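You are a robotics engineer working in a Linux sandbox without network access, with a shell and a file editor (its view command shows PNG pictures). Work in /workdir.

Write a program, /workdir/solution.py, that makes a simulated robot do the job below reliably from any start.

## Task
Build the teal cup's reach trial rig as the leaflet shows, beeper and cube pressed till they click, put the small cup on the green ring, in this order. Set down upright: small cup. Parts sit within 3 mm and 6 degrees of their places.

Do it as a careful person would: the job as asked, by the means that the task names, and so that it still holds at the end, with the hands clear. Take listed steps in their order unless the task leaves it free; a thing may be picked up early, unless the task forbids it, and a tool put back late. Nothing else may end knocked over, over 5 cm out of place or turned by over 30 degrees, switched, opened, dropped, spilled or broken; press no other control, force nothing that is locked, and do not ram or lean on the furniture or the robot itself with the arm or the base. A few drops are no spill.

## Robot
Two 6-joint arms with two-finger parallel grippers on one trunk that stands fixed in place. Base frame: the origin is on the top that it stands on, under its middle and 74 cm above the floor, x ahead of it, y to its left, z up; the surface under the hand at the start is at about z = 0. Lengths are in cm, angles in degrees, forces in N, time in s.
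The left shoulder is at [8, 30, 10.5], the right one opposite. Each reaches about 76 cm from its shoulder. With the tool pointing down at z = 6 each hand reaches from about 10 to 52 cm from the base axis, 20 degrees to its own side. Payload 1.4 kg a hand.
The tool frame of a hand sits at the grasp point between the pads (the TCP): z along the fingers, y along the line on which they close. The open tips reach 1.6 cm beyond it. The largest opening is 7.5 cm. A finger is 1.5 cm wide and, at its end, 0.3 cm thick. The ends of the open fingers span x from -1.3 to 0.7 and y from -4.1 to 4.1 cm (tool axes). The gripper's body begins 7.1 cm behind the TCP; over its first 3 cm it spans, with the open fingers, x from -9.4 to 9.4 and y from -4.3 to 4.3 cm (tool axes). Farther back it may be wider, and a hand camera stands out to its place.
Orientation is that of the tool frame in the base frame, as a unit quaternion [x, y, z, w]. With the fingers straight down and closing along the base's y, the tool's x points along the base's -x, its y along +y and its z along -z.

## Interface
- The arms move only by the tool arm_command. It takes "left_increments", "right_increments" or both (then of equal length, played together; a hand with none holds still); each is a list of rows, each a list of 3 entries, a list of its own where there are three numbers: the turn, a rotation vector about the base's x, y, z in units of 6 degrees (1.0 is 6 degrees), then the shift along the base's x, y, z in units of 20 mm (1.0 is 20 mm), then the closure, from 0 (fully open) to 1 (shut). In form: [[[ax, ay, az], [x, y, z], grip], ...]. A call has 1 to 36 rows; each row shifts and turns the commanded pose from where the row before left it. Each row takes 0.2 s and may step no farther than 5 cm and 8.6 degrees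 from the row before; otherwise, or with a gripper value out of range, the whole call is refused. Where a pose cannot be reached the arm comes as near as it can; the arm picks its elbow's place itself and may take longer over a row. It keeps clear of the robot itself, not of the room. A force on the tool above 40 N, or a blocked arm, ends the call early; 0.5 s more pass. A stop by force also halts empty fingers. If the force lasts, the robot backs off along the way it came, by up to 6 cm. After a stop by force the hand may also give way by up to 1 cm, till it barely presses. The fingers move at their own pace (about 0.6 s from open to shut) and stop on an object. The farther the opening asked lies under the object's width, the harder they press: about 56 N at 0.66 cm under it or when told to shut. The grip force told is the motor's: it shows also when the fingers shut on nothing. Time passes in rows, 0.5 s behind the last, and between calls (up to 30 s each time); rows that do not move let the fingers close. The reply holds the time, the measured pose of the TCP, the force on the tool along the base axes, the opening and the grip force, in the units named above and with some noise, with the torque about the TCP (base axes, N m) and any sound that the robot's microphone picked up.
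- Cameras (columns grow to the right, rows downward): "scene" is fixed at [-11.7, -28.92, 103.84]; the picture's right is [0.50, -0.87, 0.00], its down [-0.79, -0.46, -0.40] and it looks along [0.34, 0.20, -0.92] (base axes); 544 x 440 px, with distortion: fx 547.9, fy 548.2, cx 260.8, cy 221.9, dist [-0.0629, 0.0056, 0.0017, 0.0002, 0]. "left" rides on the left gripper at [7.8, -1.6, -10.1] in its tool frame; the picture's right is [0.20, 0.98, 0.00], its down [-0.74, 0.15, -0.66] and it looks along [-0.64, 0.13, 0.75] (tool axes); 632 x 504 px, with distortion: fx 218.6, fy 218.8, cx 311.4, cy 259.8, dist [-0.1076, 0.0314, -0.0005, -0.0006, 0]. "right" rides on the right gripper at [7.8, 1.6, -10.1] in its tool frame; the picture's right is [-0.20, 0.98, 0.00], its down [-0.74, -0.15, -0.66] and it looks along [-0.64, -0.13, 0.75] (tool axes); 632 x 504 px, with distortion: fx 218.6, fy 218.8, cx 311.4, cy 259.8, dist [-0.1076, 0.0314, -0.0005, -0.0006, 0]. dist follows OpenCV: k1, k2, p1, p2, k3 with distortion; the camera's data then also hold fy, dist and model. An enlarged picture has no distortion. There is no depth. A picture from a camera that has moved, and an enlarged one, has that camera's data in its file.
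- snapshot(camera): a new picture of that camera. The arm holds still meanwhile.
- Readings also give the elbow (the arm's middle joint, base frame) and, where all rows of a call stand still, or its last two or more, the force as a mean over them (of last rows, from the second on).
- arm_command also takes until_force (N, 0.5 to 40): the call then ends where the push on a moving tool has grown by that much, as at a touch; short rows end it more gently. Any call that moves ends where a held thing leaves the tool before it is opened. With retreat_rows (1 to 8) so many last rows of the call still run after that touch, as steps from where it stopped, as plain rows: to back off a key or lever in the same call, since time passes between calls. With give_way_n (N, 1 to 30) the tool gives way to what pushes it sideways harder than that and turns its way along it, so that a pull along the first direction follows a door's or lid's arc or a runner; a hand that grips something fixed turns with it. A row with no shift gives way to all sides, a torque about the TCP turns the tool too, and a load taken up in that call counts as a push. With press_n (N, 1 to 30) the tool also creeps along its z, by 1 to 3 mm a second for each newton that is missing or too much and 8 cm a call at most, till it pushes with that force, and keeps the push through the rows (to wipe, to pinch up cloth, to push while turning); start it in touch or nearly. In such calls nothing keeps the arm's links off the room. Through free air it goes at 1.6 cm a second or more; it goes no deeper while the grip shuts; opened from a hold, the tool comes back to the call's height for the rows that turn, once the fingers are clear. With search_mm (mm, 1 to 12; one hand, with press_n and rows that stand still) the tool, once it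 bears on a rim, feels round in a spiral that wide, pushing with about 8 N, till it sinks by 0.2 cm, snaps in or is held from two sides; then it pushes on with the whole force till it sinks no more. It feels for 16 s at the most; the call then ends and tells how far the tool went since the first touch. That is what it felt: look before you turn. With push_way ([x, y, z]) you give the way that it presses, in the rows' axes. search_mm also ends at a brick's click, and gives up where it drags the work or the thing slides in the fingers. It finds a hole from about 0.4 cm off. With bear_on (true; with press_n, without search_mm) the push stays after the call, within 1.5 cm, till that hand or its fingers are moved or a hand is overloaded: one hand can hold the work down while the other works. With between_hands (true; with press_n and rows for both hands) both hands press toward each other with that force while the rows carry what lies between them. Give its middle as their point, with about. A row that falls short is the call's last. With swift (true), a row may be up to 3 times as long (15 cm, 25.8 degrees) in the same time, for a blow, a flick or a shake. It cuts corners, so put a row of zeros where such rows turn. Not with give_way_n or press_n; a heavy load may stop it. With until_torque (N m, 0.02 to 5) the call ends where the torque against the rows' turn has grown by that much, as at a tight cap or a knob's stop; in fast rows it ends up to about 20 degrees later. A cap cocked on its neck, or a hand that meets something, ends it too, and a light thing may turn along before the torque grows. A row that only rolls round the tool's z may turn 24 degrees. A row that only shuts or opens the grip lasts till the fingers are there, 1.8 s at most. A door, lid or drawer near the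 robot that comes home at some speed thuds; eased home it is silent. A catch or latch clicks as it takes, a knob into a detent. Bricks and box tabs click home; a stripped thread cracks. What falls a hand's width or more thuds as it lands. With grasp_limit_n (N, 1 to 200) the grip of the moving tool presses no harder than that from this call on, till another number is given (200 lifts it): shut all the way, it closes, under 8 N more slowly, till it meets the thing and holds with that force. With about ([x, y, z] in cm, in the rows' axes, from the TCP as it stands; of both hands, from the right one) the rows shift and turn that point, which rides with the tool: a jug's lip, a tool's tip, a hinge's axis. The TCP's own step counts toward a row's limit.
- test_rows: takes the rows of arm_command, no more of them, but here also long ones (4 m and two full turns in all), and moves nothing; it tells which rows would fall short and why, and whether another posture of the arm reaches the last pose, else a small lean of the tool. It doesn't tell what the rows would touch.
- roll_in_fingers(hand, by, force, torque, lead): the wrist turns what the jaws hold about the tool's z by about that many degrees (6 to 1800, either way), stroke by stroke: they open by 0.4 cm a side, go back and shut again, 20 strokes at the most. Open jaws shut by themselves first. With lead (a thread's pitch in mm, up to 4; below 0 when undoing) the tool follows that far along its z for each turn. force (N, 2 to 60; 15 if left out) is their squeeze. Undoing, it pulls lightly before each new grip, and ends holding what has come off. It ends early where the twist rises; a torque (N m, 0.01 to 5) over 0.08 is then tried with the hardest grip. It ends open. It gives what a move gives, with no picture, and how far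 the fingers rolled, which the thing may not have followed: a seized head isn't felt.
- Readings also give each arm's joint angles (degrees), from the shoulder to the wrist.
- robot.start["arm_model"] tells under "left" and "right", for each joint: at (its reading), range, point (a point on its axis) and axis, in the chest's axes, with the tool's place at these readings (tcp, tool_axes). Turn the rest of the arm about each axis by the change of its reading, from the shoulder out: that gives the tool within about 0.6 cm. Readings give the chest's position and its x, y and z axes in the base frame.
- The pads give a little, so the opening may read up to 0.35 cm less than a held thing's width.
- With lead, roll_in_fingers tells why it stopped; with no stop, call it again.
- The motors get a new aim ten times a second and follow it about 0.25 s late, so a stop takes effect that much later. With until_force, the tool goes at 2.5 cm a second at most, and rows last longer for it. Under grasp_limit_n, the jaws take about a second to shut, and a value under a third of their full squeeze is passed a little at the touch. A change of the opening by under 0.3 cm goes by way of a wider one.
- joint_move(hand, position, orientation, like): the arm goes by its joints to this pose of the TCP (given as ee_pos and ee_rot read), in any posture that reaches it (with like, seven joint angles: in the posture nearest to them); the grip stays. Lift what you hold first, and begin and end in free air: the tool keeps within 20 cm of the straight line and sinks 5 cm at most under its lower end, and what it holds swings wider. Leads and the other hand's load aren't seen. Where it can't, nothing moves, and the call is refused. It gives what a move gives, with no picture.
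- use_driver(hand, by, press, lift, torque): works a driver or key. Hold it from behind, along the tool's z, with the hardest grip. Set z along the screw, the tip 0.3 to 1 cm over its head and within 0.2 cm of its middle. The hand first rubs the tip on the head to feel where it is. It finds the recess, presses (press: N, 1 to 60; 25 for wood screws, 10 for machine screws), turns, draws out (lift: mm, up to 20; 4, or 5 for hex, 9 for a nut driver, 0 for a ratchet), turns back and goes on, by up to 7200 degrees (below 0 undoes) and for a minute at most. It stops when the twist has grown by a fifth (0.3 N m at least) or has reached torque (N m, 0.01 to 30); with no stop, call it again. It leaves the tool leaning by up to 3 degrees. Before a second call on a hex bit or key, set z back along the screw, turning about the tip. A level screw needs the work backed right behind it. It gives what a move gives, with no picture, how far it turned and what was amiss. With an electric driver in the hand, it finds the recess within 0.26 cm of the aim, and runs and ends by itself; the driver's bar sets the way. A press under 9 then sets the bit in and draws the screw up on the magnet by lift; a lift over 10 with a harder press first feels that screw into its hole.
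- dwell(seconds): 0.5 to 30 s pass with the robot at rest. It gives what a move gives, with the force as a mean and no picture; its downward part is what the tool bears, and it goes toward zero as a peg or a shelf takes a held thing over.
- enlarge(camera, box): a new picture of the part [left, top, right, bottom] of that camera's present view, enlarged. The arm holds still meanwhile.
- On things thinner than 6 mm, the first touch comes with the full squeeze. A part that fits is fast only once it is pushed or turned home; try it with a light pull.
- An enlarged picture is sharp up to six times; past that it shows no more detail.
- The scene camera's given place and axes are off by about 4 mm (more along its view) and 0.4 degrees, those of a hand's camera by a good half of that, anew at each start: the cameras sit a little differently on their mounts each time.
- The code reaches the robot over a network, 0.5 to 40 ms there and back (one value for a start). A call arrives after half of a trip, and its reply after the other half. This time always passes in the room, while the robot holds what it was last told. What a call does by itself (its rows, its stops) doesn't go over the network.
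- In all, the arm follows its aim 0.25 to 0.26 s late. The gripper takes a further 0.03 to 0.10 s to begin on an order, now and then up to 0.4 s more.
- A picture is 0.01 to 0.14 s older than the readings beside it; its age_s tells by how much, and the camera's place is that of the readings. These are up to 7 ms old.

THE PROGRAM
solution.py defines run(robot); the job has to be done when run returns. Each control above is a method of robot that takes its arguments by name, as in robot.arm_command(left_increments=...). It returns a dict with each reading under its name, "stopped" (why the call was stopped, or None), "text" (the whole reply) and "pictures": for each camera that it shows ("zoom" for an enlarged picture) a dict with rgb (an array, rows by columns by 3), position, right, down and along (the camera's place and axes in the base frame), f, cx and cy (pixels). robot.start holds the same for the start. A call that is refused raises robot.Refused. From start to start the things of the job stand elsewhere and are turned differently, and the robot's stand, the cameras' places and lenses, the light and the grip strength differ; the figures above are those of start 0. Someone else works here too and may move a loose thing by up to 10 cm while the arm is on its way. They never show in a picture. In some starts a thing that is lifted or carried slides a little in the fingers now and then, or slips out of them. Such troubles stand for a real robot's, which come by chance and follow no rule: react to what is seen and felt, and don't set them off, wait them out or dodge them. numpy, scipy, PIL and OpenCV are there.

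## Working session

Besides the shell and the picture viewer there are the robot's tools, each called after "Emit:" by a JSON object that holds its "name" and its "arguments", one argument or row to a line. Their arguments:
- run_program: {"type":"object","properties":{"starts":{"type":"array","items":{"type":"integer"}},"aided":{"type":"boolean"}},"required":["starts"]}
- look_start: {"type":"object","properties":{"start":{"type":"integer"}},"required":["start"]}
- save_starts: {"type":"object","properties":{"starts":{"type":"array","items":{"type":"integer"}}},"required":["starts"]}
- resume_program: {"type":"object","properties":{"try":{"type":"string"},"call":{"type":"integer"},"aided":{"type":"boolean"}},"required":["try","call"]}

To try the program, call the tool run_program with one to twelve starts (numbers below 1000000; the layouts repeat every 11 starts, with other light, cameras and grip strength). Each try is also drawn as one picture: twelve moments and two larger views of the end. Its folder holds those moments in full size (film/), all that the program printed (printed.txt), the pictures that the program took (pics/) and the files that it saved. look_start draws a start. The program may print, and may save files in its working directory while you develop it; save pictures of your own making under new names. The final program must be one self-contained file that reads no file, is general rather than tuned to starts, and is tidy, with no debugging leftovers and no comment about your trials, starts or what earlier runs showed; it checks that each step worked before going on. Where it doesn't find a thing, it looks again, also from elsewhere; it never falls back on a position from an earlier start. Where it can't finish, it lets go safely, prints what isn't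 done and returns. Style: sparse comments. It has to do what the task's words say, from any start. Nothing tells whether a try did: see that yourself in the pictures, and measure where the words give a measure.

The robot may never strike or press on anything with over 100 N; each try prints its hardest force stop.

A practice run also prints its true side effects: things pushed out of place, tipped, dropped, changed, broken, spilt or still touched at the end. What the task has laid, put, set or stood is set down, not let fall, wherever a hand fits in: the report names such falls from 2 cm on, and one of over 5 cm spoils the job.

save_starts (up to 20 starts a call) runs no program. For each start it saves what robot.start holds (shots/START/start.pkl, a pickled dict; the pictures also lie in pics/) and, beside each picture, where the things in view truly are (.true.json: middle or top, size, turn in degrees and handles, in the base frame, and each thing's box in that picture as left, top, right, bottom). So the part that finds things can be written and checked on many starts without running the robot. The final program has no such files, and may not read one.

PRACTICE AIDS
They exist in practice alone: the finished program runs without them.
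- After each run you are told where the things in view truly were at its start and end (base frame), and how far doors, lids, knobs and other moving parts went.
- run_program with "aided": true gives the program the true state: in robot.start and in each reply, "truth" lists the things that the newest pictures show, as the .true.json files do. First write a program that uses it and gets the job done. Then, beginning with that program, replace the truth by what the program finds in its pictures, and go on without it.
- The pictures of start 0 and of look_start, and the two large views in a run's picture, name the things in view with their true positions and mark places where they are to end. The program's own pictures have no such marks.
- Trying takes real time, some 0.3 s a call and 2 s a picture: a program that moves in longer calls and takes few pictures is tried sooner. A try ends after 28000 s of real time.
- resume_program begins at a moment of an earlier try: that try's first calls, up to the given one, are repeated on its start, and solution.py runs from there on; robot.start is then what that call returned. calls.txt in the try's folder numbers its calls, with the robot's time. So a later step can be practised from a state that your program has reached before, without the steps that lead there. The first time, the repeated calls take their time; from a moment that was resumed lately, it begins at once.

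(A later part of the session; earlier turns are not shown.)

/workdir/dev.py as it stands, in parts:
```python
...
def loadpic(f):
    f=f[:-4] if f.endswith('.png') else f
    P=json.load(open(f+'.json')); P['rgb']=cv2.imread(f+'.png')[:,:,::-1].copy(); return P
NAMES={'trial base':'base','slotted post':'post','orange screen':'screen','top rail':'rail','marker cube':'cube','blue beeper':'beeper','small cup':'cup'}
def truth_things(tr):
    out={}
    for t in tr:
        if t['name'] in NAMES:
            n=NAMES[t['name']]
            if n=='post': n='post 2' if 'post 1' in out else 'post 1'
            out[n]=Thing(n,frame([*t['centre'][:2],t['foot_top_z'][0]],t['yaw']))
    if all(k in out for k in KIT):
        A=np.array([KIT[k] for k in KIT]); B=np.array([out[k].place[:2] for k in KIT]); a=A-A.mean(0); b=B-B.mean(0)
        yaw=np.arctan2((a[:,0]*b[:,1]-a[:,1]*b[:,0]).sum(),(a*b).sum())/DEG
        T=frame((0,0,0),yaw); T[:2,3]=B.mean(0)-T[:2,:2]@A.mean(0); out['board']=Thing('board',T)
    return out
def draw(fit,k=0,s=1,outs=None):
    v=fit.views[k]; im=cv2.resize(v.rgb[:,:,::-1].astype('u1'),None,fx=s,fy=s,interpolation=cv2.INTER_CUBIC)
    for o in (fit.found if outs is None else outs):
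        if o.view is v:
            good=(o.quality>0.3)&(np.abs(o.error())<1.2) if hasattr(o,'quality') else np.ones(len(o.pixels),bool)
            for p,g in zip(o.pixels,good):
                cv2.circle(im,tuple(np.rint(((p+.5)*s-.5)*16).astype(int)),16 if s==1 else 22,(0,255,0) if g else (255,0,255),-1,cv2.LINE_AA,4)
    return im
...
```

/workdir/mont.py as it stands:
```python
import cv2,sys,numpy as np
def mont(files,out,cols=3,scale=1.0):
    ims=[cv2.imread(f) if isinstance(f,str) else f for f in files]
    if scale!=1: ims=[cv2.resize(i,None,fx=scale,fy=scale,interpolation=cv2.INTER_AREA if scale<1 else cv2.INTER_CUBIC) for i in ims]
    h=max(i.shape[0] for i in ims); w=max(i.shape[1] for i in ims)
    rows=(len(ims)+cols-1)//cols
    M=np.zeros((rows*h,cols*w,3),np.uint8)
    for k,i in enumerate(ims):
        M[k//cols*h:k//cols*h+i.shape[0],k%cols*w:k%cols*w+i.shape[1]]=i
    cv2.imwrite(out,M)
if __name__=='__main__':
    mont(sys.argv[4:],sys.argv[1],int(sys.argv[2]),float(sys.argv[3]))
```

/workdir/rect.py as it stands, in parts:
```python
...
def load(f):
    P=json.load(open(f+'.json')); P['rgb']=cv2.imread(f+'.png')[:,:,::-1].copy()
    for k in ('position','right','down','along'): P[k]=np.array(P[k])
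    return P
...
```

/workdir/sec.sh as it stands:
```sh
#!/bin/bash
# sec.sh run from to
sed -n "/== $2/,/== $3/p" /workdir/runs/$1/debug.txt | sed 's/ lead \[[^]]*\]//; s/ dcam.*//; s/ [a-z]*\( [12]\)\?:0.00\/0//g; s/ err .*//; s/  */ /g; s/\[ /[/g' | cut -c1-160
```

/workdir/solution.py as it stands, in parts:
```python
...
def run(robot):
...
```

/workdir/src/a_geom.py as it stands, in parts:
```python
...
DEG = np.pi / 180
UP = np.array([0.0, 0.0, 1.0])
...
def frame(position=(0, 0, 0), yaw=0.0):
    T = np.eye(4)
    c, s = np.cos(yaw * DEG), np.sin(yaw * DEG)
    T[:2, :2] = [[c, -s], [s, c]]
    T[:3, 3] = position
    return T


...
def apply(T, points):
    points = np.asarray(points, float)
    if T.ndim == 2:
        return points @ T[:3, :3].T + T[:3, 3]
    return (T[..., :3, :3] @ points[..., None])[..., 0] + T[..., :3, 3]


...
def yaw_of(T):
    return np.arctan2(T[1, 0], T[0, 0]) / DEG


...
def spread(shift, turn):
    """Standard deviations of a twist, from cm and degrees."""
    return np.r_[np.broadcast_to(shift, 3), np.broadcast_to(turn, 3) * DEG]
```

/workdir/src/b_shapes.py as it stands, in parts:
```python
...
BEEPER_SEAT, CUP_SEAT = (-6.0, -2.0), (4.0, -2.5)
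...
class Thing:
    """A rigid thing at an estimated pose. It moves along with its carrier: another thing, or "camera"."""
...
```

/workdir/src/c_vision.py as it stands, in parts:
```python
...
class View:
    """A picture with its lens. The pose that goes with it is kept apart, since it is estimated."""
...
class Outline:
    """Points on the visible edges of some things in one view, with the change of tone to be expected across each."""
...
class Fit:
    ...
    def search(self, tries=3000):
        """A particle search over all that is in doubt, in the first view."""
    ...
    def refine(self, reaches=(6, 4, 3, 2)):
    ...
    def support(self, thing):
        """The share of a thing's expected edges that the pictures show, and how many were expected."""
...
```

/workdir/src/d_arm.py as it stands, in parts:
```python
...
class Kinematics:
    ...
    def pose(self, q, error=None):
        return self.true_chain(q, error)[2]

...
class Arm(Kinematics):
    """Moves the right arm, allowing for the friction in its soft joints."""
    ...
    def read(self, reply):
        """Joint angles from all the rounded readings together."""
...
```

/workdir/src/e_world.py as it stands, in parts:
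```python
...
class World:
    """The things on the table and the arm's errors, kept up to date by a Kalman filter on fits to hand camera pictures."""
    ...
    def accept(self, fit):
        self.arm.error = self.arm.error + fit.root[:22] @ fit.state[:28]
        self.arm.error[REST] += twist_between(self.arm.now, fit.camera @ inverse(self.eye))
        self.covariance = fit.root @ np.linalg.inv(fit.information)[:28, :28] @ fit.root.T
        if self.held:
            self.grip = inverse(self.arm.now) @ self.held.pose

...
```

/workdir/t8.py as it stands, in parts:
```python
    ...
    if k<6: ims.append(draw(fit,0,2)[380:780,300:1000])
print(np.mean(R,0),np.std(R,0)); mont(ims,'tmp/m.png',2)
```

```bash
cd /workdir && cat > stat.py <<'EOF'
import sys,re,glob
for d in sorted(sum((glob.glob('/workdir/runs/'+a+'*') for a in sys.argv[1:]),[])):
    f=d+'/debug.txt'
    try: T=open(f).read()
    except: T=open(d+'/printed.txt').read()
    out=[]
    for sec in T.split('== ')[1:]:
        if sec.startswith('place'):
            name=sec.split(' call')[0][6:]; m=re.search(r'placed [a-z]+ ?\d? ?\[([^\]]*)\]',sec)
            z=float(m.group(1).split()[2]) if m else float('nan')
            out.append(f"{name[:4]}:v{len(re.findall(r'fit.* v2',sec))}n{sec.count('] nudge')}{'s' if 'snap' in sec else ''}/{z:.2f}")
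    print(d.split('/')[-1],' '.join(out))
EOF
python3 stat.py 010 011; for s in 1 2 3 22; do ./sec.sh 011_start$s 'place post' 'pick screen' | grep -B1 -A1 -E 'nudge.* rel \[[^ ]+ [^ ]+ +(1\.[0-9]*|2\.[0-2][0-9]*) *\]' | sed 's/ at \[[^]]*\]//; s/ w [0-9.]*//; s/ tilt.*//' | tr '\n' ';' ; echo; done
```

```text
010_start0 beep:v2n2s/0.09 post:v2n1/-0.13 post:v2n3/-0.09 scre:v2n3/-0.06 rail:v2n4/0.15 cube:v2n2s/0.02 cup:v2n6/0.04
011_start1 beep:v2n3s/0.06 post:v2n2/-0.08 post:v3n18/-0.16 scre:v2n2/-0.01 rail:v2n7/0.19 cube:v2n4s/0.00 cup:v2n6/-0.03
011_start14 beep:v2n3s/0.10 post:v2n3/-0.05 post:v2n1/1.82 scre:v2n5/4.55 rail:v2n11/-0.82 cube:v2n3s/-0.03 cup:v8n69/nan
011_start2 beep:v2n4s/0.03 post:v2n2/-0.10 post:v2n4/-0.08 scre:v2n6/-0.02 rail:v2n3/0.13 cube:v2n2s/-0.02 cup:v3n17/0.05
011_start22 beep:v2n5s/0.07 post:v2n6/-0.14 post:v2n3/-0.08 scre:v2n2/-0.00 rail:v2n1/0.15 cube:v2n4s/-0.02 cup:v2n4/0.07
011_start3 beep:v2n2s/0.09 post:v2n3/-0.00 post:v2n3/-0.17 scre:v2n8/0.42 rail:v2n5/0.13 cube:v2n1s/-0.00 cup:v2n10/0.01
011_start5 beep:v2n3s/0.13 post:v2n7/-0.13 post:v2n4/-0.15 scre:v2n2/0.06 rail:v2n4/0.17 cube:v2n5s/0.03 cup:v9n42/nan
 grip [3.85 -0.05 8.67] d [-0.02 0.01 -0.01 -0.16 -0.21 -0.11] rel [0.04 0.01 2.48]; [52] nudge F [-0.8 0.7 -0.1] rel [0.08 0.01 1.95]; [53] straight F [0.7 -0.5 0.9] rel [0.04 0.06 0.03];--; [88] nudge F [0.9 0.4 -1. ] rel [-0.01 -0.02 2.59]; [89] nudge F [1.2 0.5 2.6] rel [0.02 0.06 2.06]; [90] push F [-0.17 0.31 3.56] rel [0.13 0.01 2.01];--; [102] nudge F [0.9 0.4 0.4] rel [0.01 -0.03 2.41]; [103] nudge F [0.2 0. -0.6] rel [-0.06 0.01 1.75]; [104] straight F [1. 0.9 0.6] rel [-0.02 0.03 -0.04];
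 [52] nudge F [0.3 0.6 0.6] rel [0. -0.03 2.56]; [53] nudge F [1.1 0.7 0.5] rel [0.03 0.03 1.83]; [54] straight F [1. 0. -0.4] rel [-0.01 0.02 -0.01];--; [82] nudge F [0.5 0.6 -0.3] rel [-0.01 -0.01 2.54]; [83] nudge F [-0.4 -0.9 1.3] rel [-0.07 0.18 2.06]; [84] push F [0.53 0.94 0.85] rel [0.04 -0.04 1.49];
 [49] nudge F [1. -0.5 -0.2] rel [-0.02 -0.03 2.51]; [50] nudge F [-0.2 0.9 -0.6] rel [0.02 0.01 1.83]; [51] straight F [-0.4 -1.8 1.3] rel [0.01 0.03 0.01];--; grip [3.71 -0.06 8.58] d [-0.02 0.01 -0.01 -0.09 -0.2 -0.04] rel [-0. 0.02 2.52]; [79] nudge F [0. 0.3 -0.2] rel [-0.03 0.05 1.73]; [80] straight F [1.1 -0.4 0. ] rel [-0.01 0.07 0.14];
 [52] nudge F [0.4 -0.3 -0.7] rel [-0.08 0.1 2.59]; [53] nudge F [0.3 0.4 0.9] rel [0.02 -0.24 2.19]; [54] nudge F [-0.7 -0.8 -0.6] rel [-0.01 -0.02 2.44]; [55] nudge F [-1.5 1. -0.7] rel [-0.02 0.14 1.96]; [56] straight F [0.8 -0.5 0.6] rel [-0.06 0.05 0.19];--; [84] nudge F [-0.5 -0.3 -0.5] rel [0.04 -0.01 2.48]; [85] nudge F [-2.7 -1.3 -1.7] rel [-0.02 0.04 1.89]; [86] straight F [1.6 0.1 2. ] rel [-0.03 -0.01 -0.03];
```

```bash
cd /workdir && ls runs/011_start5/pics | sed -n '7,12p' | tr '\n' ' '; cat >> dev.py <<'EOF'

class FakeRobot:
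    def __init__(s,start): s.start=start
def looks(d):
    """(call, world, truth) for each snapshot of a debug run."""
    LOG,st=pickle.load(open(d+'/log.pkl','rb')); st['pictures']={'right':loadpic(d+'/pics/000_right')}; truth=None
    for e in LOG:
        if e[0]=='snapshot': truth=e[2].get('truth')
        if e[0]=='world':
            c,s=e[1],e[2]
            def make(c=c,s=s):
                r=FakeRobot(st); a=Arm(r); a.q=s['q']; a.error=s['error'].copy(); a.opening=s['opening']; w=World(r,a); w.covariance=s['cov'].copy(); w.eye=s['eye']
                w.things={n:Thing(n,p) for n,(p,_) in s['things'].items()}
                for n,(_,k) in s['things'].items(): w.things[n].carrier=w.things.get(k,k)
                w.held=w.things.get(s['held']); w.grip=s['grip']; w.views=[View(loadpic(f'{d}/pics/{c:03d}_right'))]
                w.zooms=[View(loadpic(f'{d}/pics/{c+1:03d}_zoom'))] if os.path.exists(f'{d}/pics/{c+1:03d}_zoom.png') else []
                return w
            yield c,s,make,truth
EOF
cat > t14.py <<'EOF'
from dev import *
ims=[]
for d in ['runs/010_start0']+['runs/011_start%d'%k for k in (1,2,3,5,22)]:
    L=[x for x in looks(d) if x[1]['held']=='cup']
    for c,s,make,tr in L[1:2]:
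        w=make(); w.views+=w.zooms; base=w.things['base']; cup=w.things['cup']
        fit=w.fit([base],{}).search().refine(); w.accept(fit)
        T={t['name']:t for t in tr}; ring=apply(base.pose,[*CUP_SEAT,1.4]); dy=yaw_of(base.pose)-T['trial base']['yaw']
        p=ring+apply(frame(yaw=dy),np.array(T['small cup']['centre'])-T['green ring']['top'])-4.05*UP
        f=w.fit([cup],{cup:spread(.3,1.5)}); f.doubt['camera']*=0; f.search().refine()
        print(d,c,'fit-truth centre',apply(cup.pose,4.05*UP)-p-4.05*UP,cup.pose[:2,2]/DEG,T['small cup']['tilt'],T['small cup']['foot_top_z'],np.array(f.support(cup)))
        cup.pose=frame(p); o=[Outline(v,w.camera,f.things,[f.things.index(cup)],9) for v in w.views]; f.found=o
        if d[-1] in '35': ims+=[cv2.resize(draw(f,0,3)[150:900,480:1420],(632,504)),draw(f,1)]
mont(ims,'tmp/m.png',2)
EOF
OMP_NUM_THREADS=1 python3 t14.py
```

```text
003_right.json 003_right.png 006_right.json 006_right.png 007_zoom.json 007_zoom.png runs/010_start0 198 fit-truth centre [ 0.04 -0.05  0.31] [ 0.9  -0.14] 0 [2.0, 10.1] [  0.  468.3]Traceback (most recent call last):
  File "/workdir/t14.py", line 6, in <module>
    w=make(); w.views+=w.zooms; base=w.things['base']; cup=w.things['cup']
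  File "/workdir/dev.py", line 55, in make
    w.held=w.things.get(s['held']); w.grip=s['grip']; w.views=[View(loadpic(f'{d}/pics/{c:03d}_right'))]
                                                                    ~~~~~~~^^^^^^^^^^^^^^^^^^^^^^^^^^^
  File "/workdir/dev.py", line 7, in loadpic
    P=json.load(open(f+'.json')); P['rgb']=cv2.imread(f+'.png')[:,:,::-1].copy(); return P
                ~~~~^^^^^^^^^^^
FileNotFoundError: [Errno 2] No such file or directory: 'runs/011_start1/pics/227_right.json'
```

View /workdir/tmp/m.png

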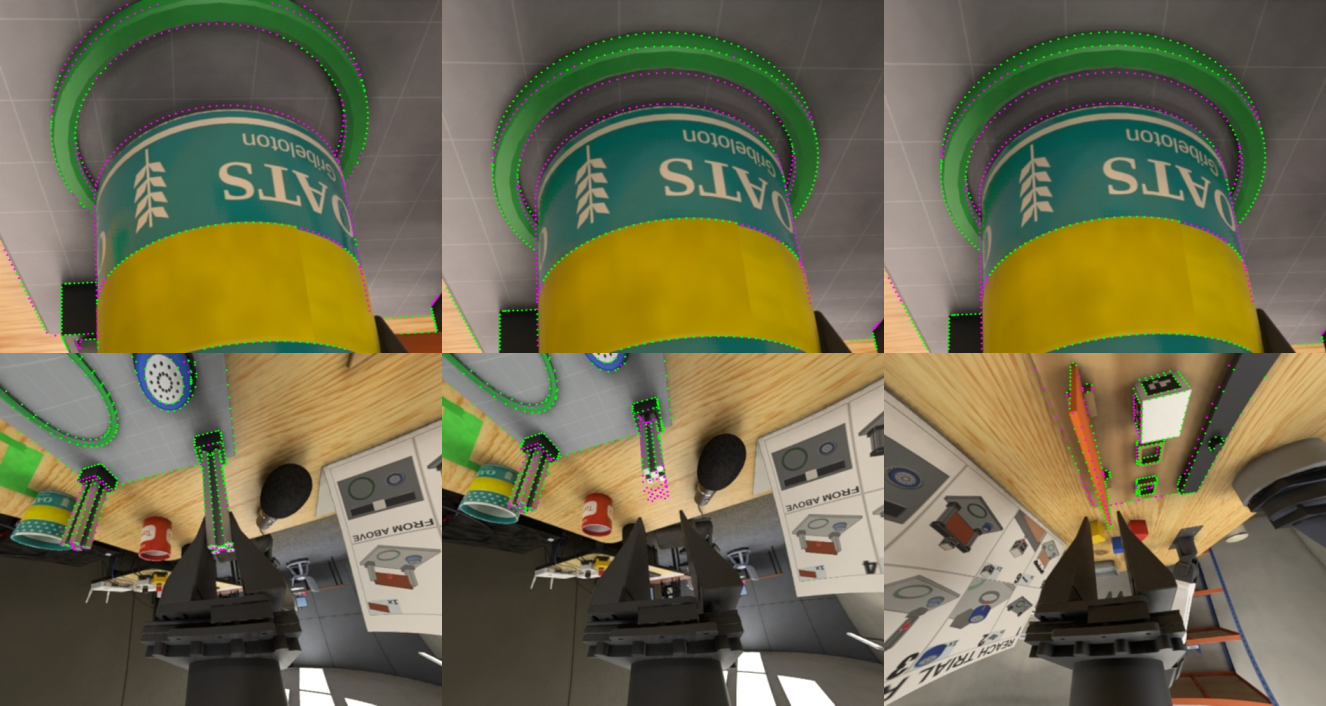

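```bash
cd /workdir; ls; cat build.sh; wc -l src/*.py; cat src/a_geom.py src/b_shapes.py
```

```text
__pycache__
build.sh
debug.py
dev.py
dims.json
dims.py
exp_head.py
kin.py
mont.py
pics
rect.py
runs
sec.sh
shots
solution.py
src
start0
stat.py
t1.py
t10.py
t11.py
t12.py
t13.py
t14.py
t2.py
t3.py
t4.py
t5.py
t6.py
t7.py
t8.py
t9.py
tmp
#!/bin/bash
# ./build.sh [debug [STOP_AFTER]]
cd /workdir; cat src/[a-z]_*.py > solution.py
if [ "$1" = debug ]; then printf '\nVERBOSE = True\nSTOP_AFTER = "%s"\n' "$2" >> solution.py; cat debug.py >> solution.py; fi
python3 -m py_compile solution.py && wc -l solution.py
   88 src/a_geom.py
  187 src/b_shapes.py
  302 src/c_vision.py
  185 src/d_arm.py
  149 src/e_world.py
  113 src/f_plan.py
  277 src/g_job.py
 1301 total
"""Builds the reach trial rig with the right arm, guided by model fits in its hand camera's pictures."""
import cv2
import numpy as np
from scipy.ndimage import maximum_filter1d
from scipy.spatial import ConvexHull
from scipy.spatial.transform import Rotation

DEG = np.pi / 180
UP = np.array([0.0, 0.0, 1.0])


class Trouble(Exception):
    """A step did not work out."""


# ---------------------------------------------------------------- geometry

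def frame(position=(0, 0, 0), yaw=0.0):
    T = np.eye(4)
    c, s = np.cos(yaw * DEG), np.sin(yaw * DEG)
    T[:2, :2] = [[c, -s], [s, c]]
    T[:3, 3] = position
    return T


def tool_frame(position, yaw=0.0, lean=0.0, roll=0.0):
    """Fingers down; a positive lean swings their tips away from the camera's side."""
    T = frame(position)
    T[:3, :3] = Rotation.from_euler("ZYX", [yaw, -lean, roll], degrees=True).as_matrix() * [-1, 1, -1]
    return T


def inverse(T):
    return np.linalg.inv(T)


def apply(T, points):
    points = np.asarray(points, float)
    if T.ndim == 2:
        return points @ T[:3, :3].T + T[:3, 3]
    return (T[..., :3, :3] @ points[..., None])[..., 0] + T[..., :3, 3]


def turn(vector):
    """Rotation matrices for rotation vectors."""
    angle = norm(vector)[..., None, None] + 1e-12
    K = np.cross(np.eye(3), vector[..., None, :]) / angle
    return np.eye(3) + np.sin(angle) * K + (1 - np.cos(angle)) * K @ K


def nudged(T, twist):
    """T shifted by twist[:3] and turned about its own origin by twist[3:], both in the outer axes."""
    out = T + np.zeros(twist.shape[:-1] + (4, 4))
    out[..., :3, 3] += twist[..., :3]
    out[..., :3, :3] = turn(twist[..., 3:]) @ out[..., :3, :3]
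    return out


def twist_between(A, B):
    R = B[..., :3, :3] @ np.swapaxes(A[..., :3, :3], -1, -2)
    vector = Rotation.from_matrix(R.reshape(-1, 3, 3)).as_rotvec().reshape(R.shape[:-1])
    return np.concatenate([B[..., :3, 3] - A[..., :3, 3], vector], -1)


def raised(T, height):
    return frame((0, 0, height)) @ T


def yaw_of(T):
    return np.arctan2(T[1, 0], T[0, 0]) / DEG


def tilt_of(T):
    return np.arccos(np.clip(T[2, 2], -1, 1)) / DEG


def wrap(angle, period=360.0):
    return (angle + period / 2) % period - period / 2


def norm(v):
    return np.linalg.norm(v, axis=-1)


def spread(shift, turn):
    """Standard deviations of a twist, from cm and degrees."""
    return np.r_[np.broadcast_to(shift, 3), np.broadcast_to(turn, 3) * DEG]


# ---------------------------------------------------------------- shapes

PAINT = dict(
    wood=(205, 165, 100), board=(170, 125, 75), plate=(128, 125, 125), dark=(48, 46, 46), green=(55, 135, 55),
    blue=(50, 80, 180), white=(200, 195, 190), orange=(215, 100, 35), metal=(185, 175, 165), slot=(95, 88, 82),
    teal=(40, 135, 125), yellow=(240, 195, 15), lining=(170, 165, 155), hand=(48, 46, 46))
MATERIAL = {name: k for k, name in enumerate(PAINT)}
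TONE_AXES = np.array([[0.2, 0.2, 0.2], [1.0, -1.0, 0.0], [0.45, 0.45, -0.9]], np.float32)


def tone(rgb):
    """Log brightness and two log colour ratios: differences of these don't depend on the light."""
    return np.log(np.asarray(rgb, np.float32) + 10) @ TONE_AXES.T


TONES = tone(list(PAINT.values()))


class Block:
    """A convex solid, given by its corners."""

    def __init__(self, corners, paint):
        self.corners = np.asarray(corners, float)
        self.material = MATERIAL[paint]
        self.planes = np.unique(ConvexHull(self.corners).equations.round(6), axis=0)

    def hit(self, origin, rays):
        rate = rays @ self.planes[:, :3].T
        rate[np.abs(rate) < 1e-9] = 1e-9
        t = -(self.planes[:, :3] @ origin + self.planes[:, 3]) / rate
        entry = np.where(rate < 0, t, -np.inf)
        face, near = entry.argmax(1), entry.max(1)
        met = (near > 0) & (near < np.where(rate > 0, t, np.inf).min(1))
        return np.where(met, near, np.inf), self.planes[face, :3]

    def depth_of(self, points):
        return -(points @ self.planes[:, :3].T + self.planes[:, 3]).max(1)

    def edges(self, eye, step):
        on = np.abs(self.corners @ self.planes[:, :3].T + self.planes[:, 3]) < 1e-4
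        pairs = np.argwhere(np.triu(on.astype(int) @ on.T >= 2, 1))
        return [line(self.corners[i], self.corners[j], step) for i, j in pairs]


class Tube:
    """An upright tube, or a cylinder if it has no bore."""

    def __init__(self, x, y, bore, radius, z0, z1, paint):
        self.centre = np.array([x, y, 0.0])
        self.bore, self.radius, self.z0, self.z1 = bore, radius, z0, z1
        self.material = MATERIAL[paint]
        self.corners = np.array([[x + a, y + b, z] for a in (-radius, radius) for b in (-radius, radius) for z in (z0, z1)])

    def hit(self, origin, rays):
        o = origin - self.centre
        best, normal = np.full(len(rays), np.inf), np.zeros_like(rays)
        a, b = (rays[:, :2] ** 2).sum(1) + 1e-12, rays[:, :2] @ o[:2]
        for radius, side in ((self.radius, 1), (self.bore, -1)):
            if radius > 0:
                root = b * b - a * (o[:2] @ o[:2] - radius ** 2)
                t = (-b - side * np.sqrt(np.abs(root))) / a
                p = o + t[:, None] * rays
                met = (root > 0) & (t > 0) & (t < best) & (p[:, 2] > self.z0) & (p[:, 2] < self.z1)
                best[met], normal[met] = t[met], p[met] * [1, 1, 0] * side / radius
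        for z, side in ((self.z1, 1), (self.z0, -1)):
            t = (z - o[2]) / np.where(np.abs(rays[:, 2]) < 1e-9, 1e-9, rays[:, 2])
            r = norm(o[:2] + t[:, None] * rays[:, :2])
            met = (t > 0) & (t < best) & (r >= self.bore) & (r <= self.radius)
            best[met], normal[met] = t[met], UP * side
        return best, normal

    def depth_of(self, points):
        r = norm(points[:, :2] - self.centre[:2])
        return np.min([self.radius - r, points[:, 2] - self.z0, self.z1 - points[:, 2]], axis=0)

    def edges(self, eye, step):
        out = []
        for radius in filter(None, (self.bore, self.radius)):
            a = np.linspace(0, 2 * np.pi, max(16, int(2 * np.pi * radius / step)), endpoint=False)
            outward = np.c_[np.cos(a), np.sin(a), 0 * a]
            out += [(self.centre + radius * outward + UP * z, np.cross(UP, outward)) for z in (self.z0, self.z1)]
        to_eye = (eye - self.centre)[:2]
        if norm(to_eye) > self.radius:
            for side in (1, -1):
                a = np.arctan2(to_eye[1], to_eye[0]) + side * np.arccos(self.radius / norm(to_eye))
                p = self.centre + self.radius * np.array([np.cos(a), np.sin(a), 0])
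                out.append(line(p + UP * self.z0, p + UP * self.z1, step))
        return out


def line(a, b, step):
    length = norm(b - a)
    count = max(1, int(round(length / step * min(1.0, (4.0 / length) ** 0.35))))
    if length < 0.2:
        count = 0
    shares = (np.arange(count) + 1.0) / (count + 1)
    return a + shares[:, None] * (b - a), np.tile((b - a) / length, (count, 1))


def box(x, y, size_x, size_y, z0, z1, paint):
    return Block([[x + a * size_x / 2, y + b * size_y / 2, z] for a in (-1, 1) for b in (-1, 1) for z in (z0, z1)], paint)


def collar(x, y, inner, outer, z0, z1, paint):
    wall, middle = (outer - inner) / 2, (outer + inner) / 4
    return ([box(x + s * middle, y, wall, outer, z0, z1, paint) for s in (-1, 1)]
            + [box(x, y + s * middle, outer, wall, z0, z1, paint) for s in (-1, 1)])


# Every thing has its origin in the middle of its underside; lengths are in cm.
PLATE_TOP, BOARD_TOP, SOCKET_TOP = 1.4, 0.8, 3.6
POST_X, POST_Y, POST_LENGTH = 8.0, 5.5, 11.0
BEEPER_SEAT, CUP_SEAT = (-6.0, -2.0), (4.0, -2.5)
KIT = {"post 1": (-8.5, -0.5), "post 2": (-2.0, -0.5), "cube": (3.5, -0.5), "beeper": (10.0, -0.5),
       "screen": (0.0, 6.0), "rail": (-1.0, -7.5)}
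SHAPES = {
    "base": [box(0, 0, 21.92, 15.9, 0, PLATE_TOP, "plate"),
             Tube(*BEEPER_SEAT, 2.06, 2.44, PLATE_TOP, 2.0, "dark"),
             Tube(*CUP_SEAT, 3.71, 4.3, PLATE_TOP, 1.78, "green"),
             *[b for s in (-1, 1) for b in collar(s * POST_X, POST_Y, 2.2, 3.06, PLATE_TOP, SOCKET_TOP, "dark")],
             *[box(s * POST_X, POST_Y, 2.2, 2.2, PLATE_TOP, 1.45, "dark") for s in (-1, 1)]],
    "board": [box(0, 0, 24.96, 18.0, 0, BOARD_TOP, "board"),
              *[b for post in ("post 1", "post 2") for b in collar(*KIT[post], 2.36, 3.02, BOARD_TOP, 2.0, "board")],
              *[box(s * 5, KIT["screen"][1] + t * 0.7, 1.95, 0.8, BOARD_TOP, 2.4, "board") for s in (-1, 1) for t in (-1, 1)]],
    "beeper": [Tube(0, 0, 0, 1.96, 0, 2.34, "blue"), Tube(0, 0, 0, 1.39, 2.34, 2.37, "white")],
    "post": [box(0, 0, 0.8, 0.8, 0, POST_LENGTH - 0.02, "slot"), box(0, 0, 0.8, 0.8, POST_LENGTH - 0.02, POST_LENGTH, "metal"),
             *[box(a * 0.65, b * 0.65, 0.66, 0.66, 0, POST_LENGTH, "metal") for a in (-1, 1) for b in (-1, 1)]],
    "screen": [box(0, 0, 14.93, 0.43, 0.02, 7.56, "orange")],
    "rail": [box(0, 0, 18.93, 2.85, 1.03, 1.8, "dark"), box(0, 0, 0.95, 0.95, 1.8, 3.0, "dark"),
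             *[box(s * 8.025, 0, 2.88, 2.85, 0, 1.03, "dark") for s in (-1, 1)]],
    "cube": [box(0, 0, 3.6, 3.6, 0, 3.58, "white"), box(0, 0, 3.62, 2.56, 0.48, 3.04, "dark"), box(0, 0, 2.56, 3.62, 0.48, 3.04, "dark")],
    "cup": [Tube(0, 0, 3.1, 3.3, 0, 3.05, "teal"), Tube(0, 0, 3.1, 3.3, 3.05, 5.68, "yellow"), Tube(0, 0, 3.1, 3.3, 5.68, 8.0, "teal"),
            Tube(0, 0, 3.0, 3.1, 0, 7.0, "lining"), Tube(0, 0, 0, 3.1, 0, 0.3, "lining")],
}


# Sections of a finger in the tool frame: z, x of its front and back, y of its inside and outside from the jaw's plane.
FINGER = np.array([[1.56, 0.55, -0.5, 0.02, 0.26], [-1.13, 0.57, -3.0, 0.165, 0.78], [-5.2, 0.58, -7.0, 0.39, 2.42],
                   [-7.1, 0.58, -7.0, 0.39, 2.42]])


def hand_shape(opening, margin=0.0, paint="hand"):
    """The gripper in its tool frame: two tapered fingers, the body and the motor."""
    solids = [Block([[x, side * (opening / 2 + y), z + margin] for z, front, back, inner, outer in FINGER[k:k + 2]
                     for x in (front + margin, back - margin) for y in (inner - margin, outer + margin)], paint)
              for side in (-1, 1) for k in range(3)]
    return solids + [box(-4.1, 0, 10.6, 2 * max(4.8, opening / 2 + 2.6), -9.5, -6.0, "hand"), box(-4.4, 0, 6.6, 6.6, -18, -9.5, "hand")]


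class Thing:
    """A rigid thing at an estimated pose. It moves along with its carrier: another thing, or "camera"."""

    def __init__(self, name, pose, solids=None, carrier=None):
        self.name, self.kind, self.pose, self.carrier = name, name.split()[0], pose, carrier
        self.solids = solids or SHAPES[self.kind]
        corners = np.vstack([s.corners for s in self.solids])
        self.low, self.high = corners.min(0), corners.max(0)
        self.middle, self.radius = (self.low + self.high) / 2, norm(self.high - self.low) / 2

    @property
    def place(self):
        return self.pose[:3, 3]

    @property
    def centre(self):
        return apply(self.pose, self.middle)


def cast(things, origin, rays):
    """Distance, material, normal and owner of what each unit ray meets first; the table lies behind it all."""
    distance = np.where(rays[:, 2] < -1e-3, -origin[2] / np.minimum(rays[:, 2], -1e-3), 1e3)
    material, owner = np.full(len(rays), MATERIAL["wood"]), np.full(len(rays), -1)
    normal = np.tile(UP, (len(rays), 1))
    for k, thing in enumerate(things):
        near = np.flatnonzero(norm(np.cross(rays, thing.centre - origin)) < thing.radius + 0.1)
        if not len(near):
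            continue
        R = thing.pose[:3, :3]
        local_origin, local_rays = (origin - thing.place) @ R, rays[near] @ R
        for solid in thing.solids:
            t, n = solid.hit(local_origin, local_rays)
            met = t < distance[near]
            at = near[met]
            distance[at], material[at], normal[at], owner[at] = t[met], solid.material, n[met] @ R.T, k
    return distance, material, normal, owner
```

```bash
cd /workdir; cat src/c_vision.py
```

```text
# ---------------------------------------------------------------- fitting shapes to pictures

class View:
    """A picture with its lens. The pose that goes with it is kept apart, since it is estimated."""

    def __init__(self, picture):
        self.rgb = np.asarray(picture["rgb"], np.float32)
        self.tones = tone(cv2.GaussianBlur(self.rgb, (0, 0), 0.6))
        self.size = np.array(self.rgb.shape[1::-1])
        self.focal = np.array([picture["f"], picture.get("fy") or picture["f"]], float)
        self.centre = np.array([picture["cx"], picture["cy"]], float)
        self.dist = np.zeros(5) if picture.get("dist") is None else np.asarray(picture["dist"], float)
        self.told = frame(picture["position"])
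        axes = np.array([picture["right"], picture["down"], picture["along"]], float).T
        self.told[:3, :3] = Rotation.from_matrix(axes).as_matrix()

    def project(self, local):
        xy = local[..., :2] / np.maximum(local[..., 2:], 0.2)
        x, y = xy[..., 0], xy[..., 1]
        k1, k2, p1, p2, k3 = self.dist
        r2 = np.minimum(x * x + y * y, 6.0)
        radial = 1 + r2 * (k1 + r2 * (k2 + r2 * k3))
        bent = np.stack([x * radial + 2 * p1 * x * y + p2 * (r2 + 2 * x * x),
                         y * radial + p1 * (r2 + 2 * y * y) + 2 * p2 * x * y], -1)
        return bent * self.focal + self.centre

    def inside(self, local, border=4):
        pixels = self.project(local)
        return (local[..., 2] > 2) & (pixels > border).all(-1) & (pixels < self.size - 1 - border).all(-1)


class Outline:
    """Points on the visible edges of some things in one view, with the change of tone to be expected across each."""

    def __init__(self, view, camera, things, fitted, gap=7.0):
        self.view = view
        eye, to_camera = camera[:3, 3], inverse(camera)
        parts = []
        for k in fitted:
            thing = things[k]
            step = np.clip(gap * norm(thing.centre - eye) / view.focal[0], 0.15, thing.radius / 4)
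            local_eye = apply(inverse(thing.pose), eye)
            edges = [e for solid in thing.solids for e in solid.edges(local_eye, step)]
            local = np.vstack([e[0] for e in edges])
            parts.append((local, apply(thing.pose, local), np.vstack([e[1] for e in edges]) @ thing.pose[:3, :3].T,
                          np.full(len(local), k)))
        local, points, tangents, owner = (np.concatenate(p) for p in zip(*parts))
        reach = norm(points - eye)
        rays = (points - eye) / reach[:, None]
        across = np.cross(rays, tangents)
        keep = view.inside(apply(to_camera, points)) & (norm(across) > 0.15)
        keep[keep] = cast(things, eye, rays[keep])[0] > reach[keep] - 0.06
        local, points, tangents, owner, rays = local[keep], points[keep], tangents[keep], owner[keep], rays[keep]
        across = across[keep] / norm(across[keep])[:, None]
        depth, material, normal, _ = zip(*(cast(things, eye, rays + s * across / view.focal[0]) for s in (-1, 1)))
        shade = [np.c_[0.27 * (np.maximum(n[:, 2], 0) - 1), np.zeros((len(n), 2))] for n in normal]
        change = TONES[material[1]] + shade[1] - TONES[material[0]] - shade[0]
        same = material[0] == material[1]
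        crease = ((normal[0] * normal[1]).sum(1) < 0.5) | (np.abs(depth[0] - depth[1]) > 0.6)
        unsigned = norm(change) < 0.15
        keep = (~same | crease) & (material[0] != MATERIAL["hand"]) & (material[1] != MATERIAL["hand"])
        keep &= ~unsigned | (material[0] == MATERIAL["metal"]) | (material[1] == MATERIAL["metal"])
        change[unsigned] = [0.2, 0, 0]
        self.local, self.owner, self.change, self.unsigned = local[keep], owner[keep], change[keep], unsigned[keep]
        self.weight = np.where(same, 0.35, np.clip(norm(change) / 0.45, 0.35, 1.0))[keep]
        seen = apply(to_camera, points[keep])
        pixels = view.project(seen)
        along = view.project(seen + 0.01 * tangents[keep] @ camera[:3, :3]) - pixels
        self.along = along / norm(along)[:, None]
        self.normal = self.along[:, ::-1] * [-1, 1]
        side = view.project(seen + 0.01 * across[keep] @ camera[:3, :3]) - pixels
        self.normal *= np.sign((side * self.normal).sum(1))[:, None]
        self.locate(camera, things)

    def locate(self, camera, things):
        """Pixels of the points, and how they move with the points."""
        self.points = np.zeros_like(self.local)
        for k in np.unique(self.owner):
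            self.points[self.owner == k] = apply(things[k].pose, self.local[self.owner == k])
        seen = apply(inverse(camera), self.points)
        self.pixels = self.view.project(seen)
        self.slope = np.stack([self.view.project(seen + 1e-3 * axis) - self.pixels for axis in camera[:3, :3]], -1) / 1e-3

    def strips(self, image, reach, sideways):
        offsets = np.arange(-reach, reach + 1)
        at = (self.pixels[:, None, None] + sideways[:, None, None] * self.along[:, None, None]
              + offsets[:, None] * self.normal[:, None, None]).astype(np.float32)
        flat = at.reshape(-1, len(offsets), 2)
        rows = [cv2.remap(image, part, None, cv2.INTER_LINEAR, borderMode=cv2.BORDER_REPLICATE)
                for part in np.array_split(flat, len(flat) // 30000 + 1)]
        return np.concatenate(rows).reshape(at.shape[:3] + (3,))

    def response(self, strips):
        """How well each place on the strips shows the expected edge: 1 is its full contrast."""
        step = strips[..., 3:, :] - strips[..., :-3, :]
        step = (step[..., 1:, :] + step[..., :-1, :]) / 2
        size = norm(self.change)[:, None, None]
        match = np.einsum("nabc,nc->nab", step, self.change.astype(np.float32)) / size
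        match[self.unsigned] = np.abs(match[self.unsigned])
        stray = np.sqrt(np.maximum((step ** 2).sum(-1) - match ** 2, 0))
        return (match - 0.35 * stray) / size

    def field(self, reach):
        """Edge evidence around each point, for trying many poses at once."""
        self.stride = max(3, reach // 6)
        sideways = np.arange(-(reach // self.stride), reach // self.stride + 1) * float(self.stride)
        response = self.response(self.strips(self.view.tones, reach + 2, sideways))
        crest = response >= maximum_filter1d(response, 3, axis=-1)
        return (np.clip((response - 0.1) / 0.35, 0, 1) * crest).astype(np.float32)

    def match(self, reach):
        """Picks the likeliest edge across each point, to a fraction of a pixel."""
        sideways = np.array([-1.5, 0.0, 1.5])
        response = self.response(self.strips(self.view.tones, reach + 4, sideways).mean(1, keepdims=True))[:, 0]
        offsets = np.arange(-reach - 2, reach + 3)
        crest = (response >= maximum_filter1d(response, 3, axis=-1)) & (np.abs(offsets) <= reach)
        merit = np.clip(response - 0.1, 0, 0.7) * crest * np.exp(-(offsets / (reach + 1.0)) ** 2)
        best, rows = np.clip(merit.argmax(1), 2, len(offsets) - 3), np.arange(len(merit))
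        self.quality = np.clip((response[rows, best] - 0.12) / 0.25, 0, 1) * (merit.max(1) > 0)
        raw = self.strips(self.view.rgb, reach + 4, sideways).mean(1)
        around = raw[rows[:, None], best[:, None] + np.arange(5 + 2) - 1]
        direction = around[:, 5] - around[:, 1]
        rise = np.einsum("nkc,nc->nk", np.diff(around, axis=1), direction)
        rise = np.maximum(rise - 0.3 * rise.max(1, keepdims=True), 0) + 1e-6
        fine = (rise * (np.arange(6) - 2.5)).sum(1) / rise.sum(1)
        self.target = self.pixels + (offsets[best] + fine)[:, None] * self.normal

    def error(self):
        return ((self.target - self.pixels) * self.normal).sum(1)


class Fit:
    """Adjusts a camera's pose and the poses of things until their edges lie on those in the camera's pictures.

    shared maps "camera" and some things to 6 x n matrices: their twists for n common errors of one sigma.
    own maps things to such matrices, or just sigmas, for errors of their own.
    Things that are not in used only hide others.
    """

    def __init__(self, views, camera, things, used, shared, own):
        self.views, self.things = views, things
        self.used = [k for k, thing in enumerate(things) if thing in used]
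        self.first = {"camera": camera, **{thing: thing.pose for thing in things}}
        own = {key: np.diag(m)[:, m > 0] if m.ndim == 1 else m for key, m in own.items()}
        self.common = start = max([m.shape[1] for m in shared.values()], default=0)
        size = start + sum(m.shape[1] for m in own.values())
        self.doubt = {key: np.zeros((6, size)) for key in {**shared, **own}}
        for key, matrix in shared.items():
            self.doubt[key][:, :self.common] = matrix
        for key, matrix in own.items():
            self.doubt[key][:, start:start + matrix.shape[1]] = matrix
            start += matrix.shape[1]
        self.found, self.information = [], np.eye(size)
        self.set(np.zeros(size))

    def set(self, state):
        self.state = state
        moved = {key: nudged(pose, self.doubt[key] @ state) if key in self.doubt else pose for key, pose in self.first.items()}
        self.camera = moved["camera"]
        for thing in self.things:
            by = thing.carrier
            thing.pose = moved[thing] if by not in moved else moved[by] @ inverse(self.first[by]) @ moved[thing]

    def undo(self):
        self.set(0 * self.state)

    def jacobian(self, outline, direction):
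        pull = np.einsum("ni,nij->nj", direction, outline.slope)
        J = np.zeros((len(pull), len(self.state)))
        for key, matrix in self.doubt.items():
            along = np.array([key in (thing, thing.carrier) for thing in self.things])[outline.owner]
            rows, pivot, sign = (~along, self.camera[:3, 3], -1) if key == "camera" else (along, key.place, 1)
            J[rows] += sign * np.c_[pull[rows], np.cross(outline.points[rows] - pivot, pull[rows])] @ matrix
        return J

    def search(self, tries=3000):
        """A particle search over all that is in doubt, in the first view."""
        outline = Outline(self.views[0], self.camera, self.things, self.used, 10.0)
        if len(outline.owner) < 8:
            return self
        across, along = (self.jacobian(outline, d) for d in (outline.normal, outline.along))
        sigma = np.percentile(norm(across), 80)
        _, effect, basis = np.linalg.svd(across, full_matrices=False)
        basis = basis[:max(1, (effect > 0.3 * len(across) ** 0.5).sum())]
        across, along = ((J @ basis.T).astype(np.float32) for J in (across, along))
        reach = int(np.clip(3 * sigma + 3, 6, 70))
        field = outline.field(reach)
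        rows = np.arange(len(field)) * field[0].size
        random = np.random.default_rng(1)
        states = random.normal(size=(tries, len(basis))) * 1.2
        states[0] = 0
        scale = 0.4
        while True:
            slack = max(1.0, sigma * scale * 0.7)
            pooled = cv2.GaussianBlur(maximum_filter1d(field, 2 * int(round(slack)) + 1, axis=-1).reshape(-1, field.shape[2]),
                                      (2 * int(slack) + 1, 1), 0).ravel()
            moves = states.astype(np.float32)
            i = np.clip(np.rint(moves @ along.T / outline.stride) + field.shape[1] // 2, 0, field.shape[1] - 1)
            j = np.clip(np.rint(moves @ across.T) + reach, 0, 2 * reach)
            score = pooled[rows + (i * field.shape[2] + j).astype(int)] @ outline.weight / outline.weight.sum()
            order = np.argsort(0.002 * (states ** 2).sum(1) - score)
            if sigma * scale < 0.7:
                break
            elite = states[order[:tries // 30]]
            states = np.repeat(elite, 20, axis=0)
            states = np.vstack([elite, states + random.normal(size=states.shape) * scale * random.uniform(0.3, 1, (len(states), 1))])
            scale *= 0.65
        self.set(self.state + states[order[0]] @ basis)
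        return self

    def refine(self, reaches=(6, 4, 3, 2)):
        for reach in reaches:
            outlines = (Outline(view, self.camera, self.things, self.used) for view in self.views)
            self.found = [outline for outline in outlines if len(outline.owner)]
            for outline in self.found:
                outline.match(reach)
            for _ in range(4):
                information, gradient = np.eye(len(self.state)), -self.state
                for outline in self.found:
                    J, error = self.jacobian(outline, outline.normal), outline.error()
                    weight = 0.5 * outline.weight * outline.quality / (1 + (error / (0.3 * reach)) ** 2) ** 1.5
                    information = information + J.T @ (J * weight[:, None])
                    gradient = gradient + J.T @ (weight * error)
                self.information = information
                self.set(self.state + np.linalg.solve(information, gradient))
                for outline in self.found:
                    outline.locate(self.camera, self.things)
        return self

    def support(self, thing):
        """The share of a thing's expected edges that the pictures show, and how many were expected."""
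        total = agreed = 0.0
        for outline in self.found:
            rows = outline.owner == self.things.index(thing)
            total += outline.weight[rows].sum()
            agreed += (outline.weight * outline.quality * np.exp(-(outline.error() / 1.5) ** 2))[rows].sum()
        return agreed / max(total, 1e-6), total


def surface_marks(things):
    """Points spread over the visible faces of things, with their normals, materials and weights."""
    middle = np.mean([thing.centre for thing in things], axis=0)
    random, found = np.random.default_rng(2), []
    for way in ((0, 0.1, 1), (1, 0, 0.7), (-1, 0, 0.7), (0, 1, 0.7), (0, -1, 0.7)):
        eye = middle + 40 * np.array(way)
        aims = np.vstack([apply(t.pose, random.uniform(t.low, t.high, (900, 3))) for t in things]) - eye
        rays = aims / norm(aims)[:, None]
        distance, material, normal, owner = cast(things, eye, rays)
        found.append(np.c_[eye + distance[:, None] * rays, normal, material][owner >= 0])
    found = random.permutation(np.vstack(found))
    kinds = [m for m in np.unique(found[:, 6]) if m not in (MATERIAL["slot"], MATERIAL["lining"])]
    found = np.vstack([found[found[:, 6] == m][:120 // max(3, len(kinds))] for m in kinds])
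    return found[:, :3], found[:, 3:6], found[:, 6].astype(int)


def paint_maps(view, camera, known):
    """How likely each pixel is to show each paint, judged against the table; known things are left blank."""
    grid = np.stack(np.meshgrid(np.arange(10, 42), np.arange(-70, 25), [0]), -1).reshape(-1, 3)
    seen = apply(inverse(camera), grid)
    column, row = view.project(seen[view.inside(seen)]).astype(int).T
    table = view.tones[row, column]
    table = table[(table[:, 2] > 0.25) & (table[:, 0] > np.percentile(table[:, 0], 40))] if len(table) > 50 else []
    tones = view.tones + (TONES[MATERIAL["wood"]] - np.median(table, axis=0) if len(table) > 20 else 0)
    odds = np.stack([1 / (1 + (((tones - t) / [0.3, 0.16, 0.16]) ** 2).sum(-1)) ** 2 for t in TONES])
    maps = odds / odds.max(0) * np.minimum(1, 6 * np.sqrt(odds))
    for solid, pose in ((s, thing.pose) for thing in known for s in thing.solids):
        corners = apply(inverse(camera) @ pose, solid.corners)
        if (corners[:, 2] > 1).all():
            blank = cv2.fillConvexPoly(np.zeros(maps.shape[1:], np.uint8), cv2.convexHull(view.project(corners).astype(np.int32)), 1)
            maps[:, blank > 0] = 0.15
    return maps.astype(np.float32)


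def likely_poses(view, camera, maps, things, low, high, count):
    """The planar poses between low and high (x, y, height, yaw) at which a group of things best matches the paint maps."""
    points, normals, paints = surface_marks(things)
    random, to_camera = np.random.default_rng(3), inverse(camera)

    def score(states):
        poses = nudged(np.eye(4), np.c_[states[:, :3], np.zeros((len(states), 2)), states[:, 3] * DEG])
        poses = (to_camera @ poses).astype(np.float32)
        turned = np.swapaxes(poses[:, :3, :3], 1, 2)
        seen = points.astype(np.float32) @ turned + poses[:, None, :3, 3]
        facing = (normals.astype(np.float32) @ turned * seen).sum(-1) < 0
        column, row = np.moveaxis(np.clip(view.project(seen), 0, view.size - 1).astype(int), -1, 0)
        match = np.where(view.inside(seen, 1), maps[paints, row, column], 0.15) * facing
        return np.mean([match[:, paints == m].sum(1) / (facing[:, paints == m].sum(1) + 1) for m in np.unique(paints)], axis=0)

    states = random.uniform(low, high, (int(np.prod(high[:2] - low[:2]) * 8), 4))
    scores = np.concatenate([score(part) for part in np.array_split(states, 8)])
    for step in (1.2, 0.8, 0.5, 0.3, 0.2):
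        best = np.argsort(-scores)[:300]
        tried = np.clip(states[best, None] + random.normal(size=(len(best), 12, 4)) * [step, step, 0, 10 * step], low, high)
        tried[:, 0] = states[best]
        results = score(tried.reshape(-1, 4)).reshape(len(best), -1)
        states, scores = tried[np.arange(len(best)), results.argmax(1)], results.max(1)
    chosen = []
    for k in np.argsort(-scores):
        if len(chosen) < count and scores[k] > 0.3 and all(norm(states[k, :2] - states[j, :2]) > 2 for j in chosen):
            chosen.append(k)
    return [(frame(states[k, :3], states[k, 3]), scores[k]) for k in chosen]
```

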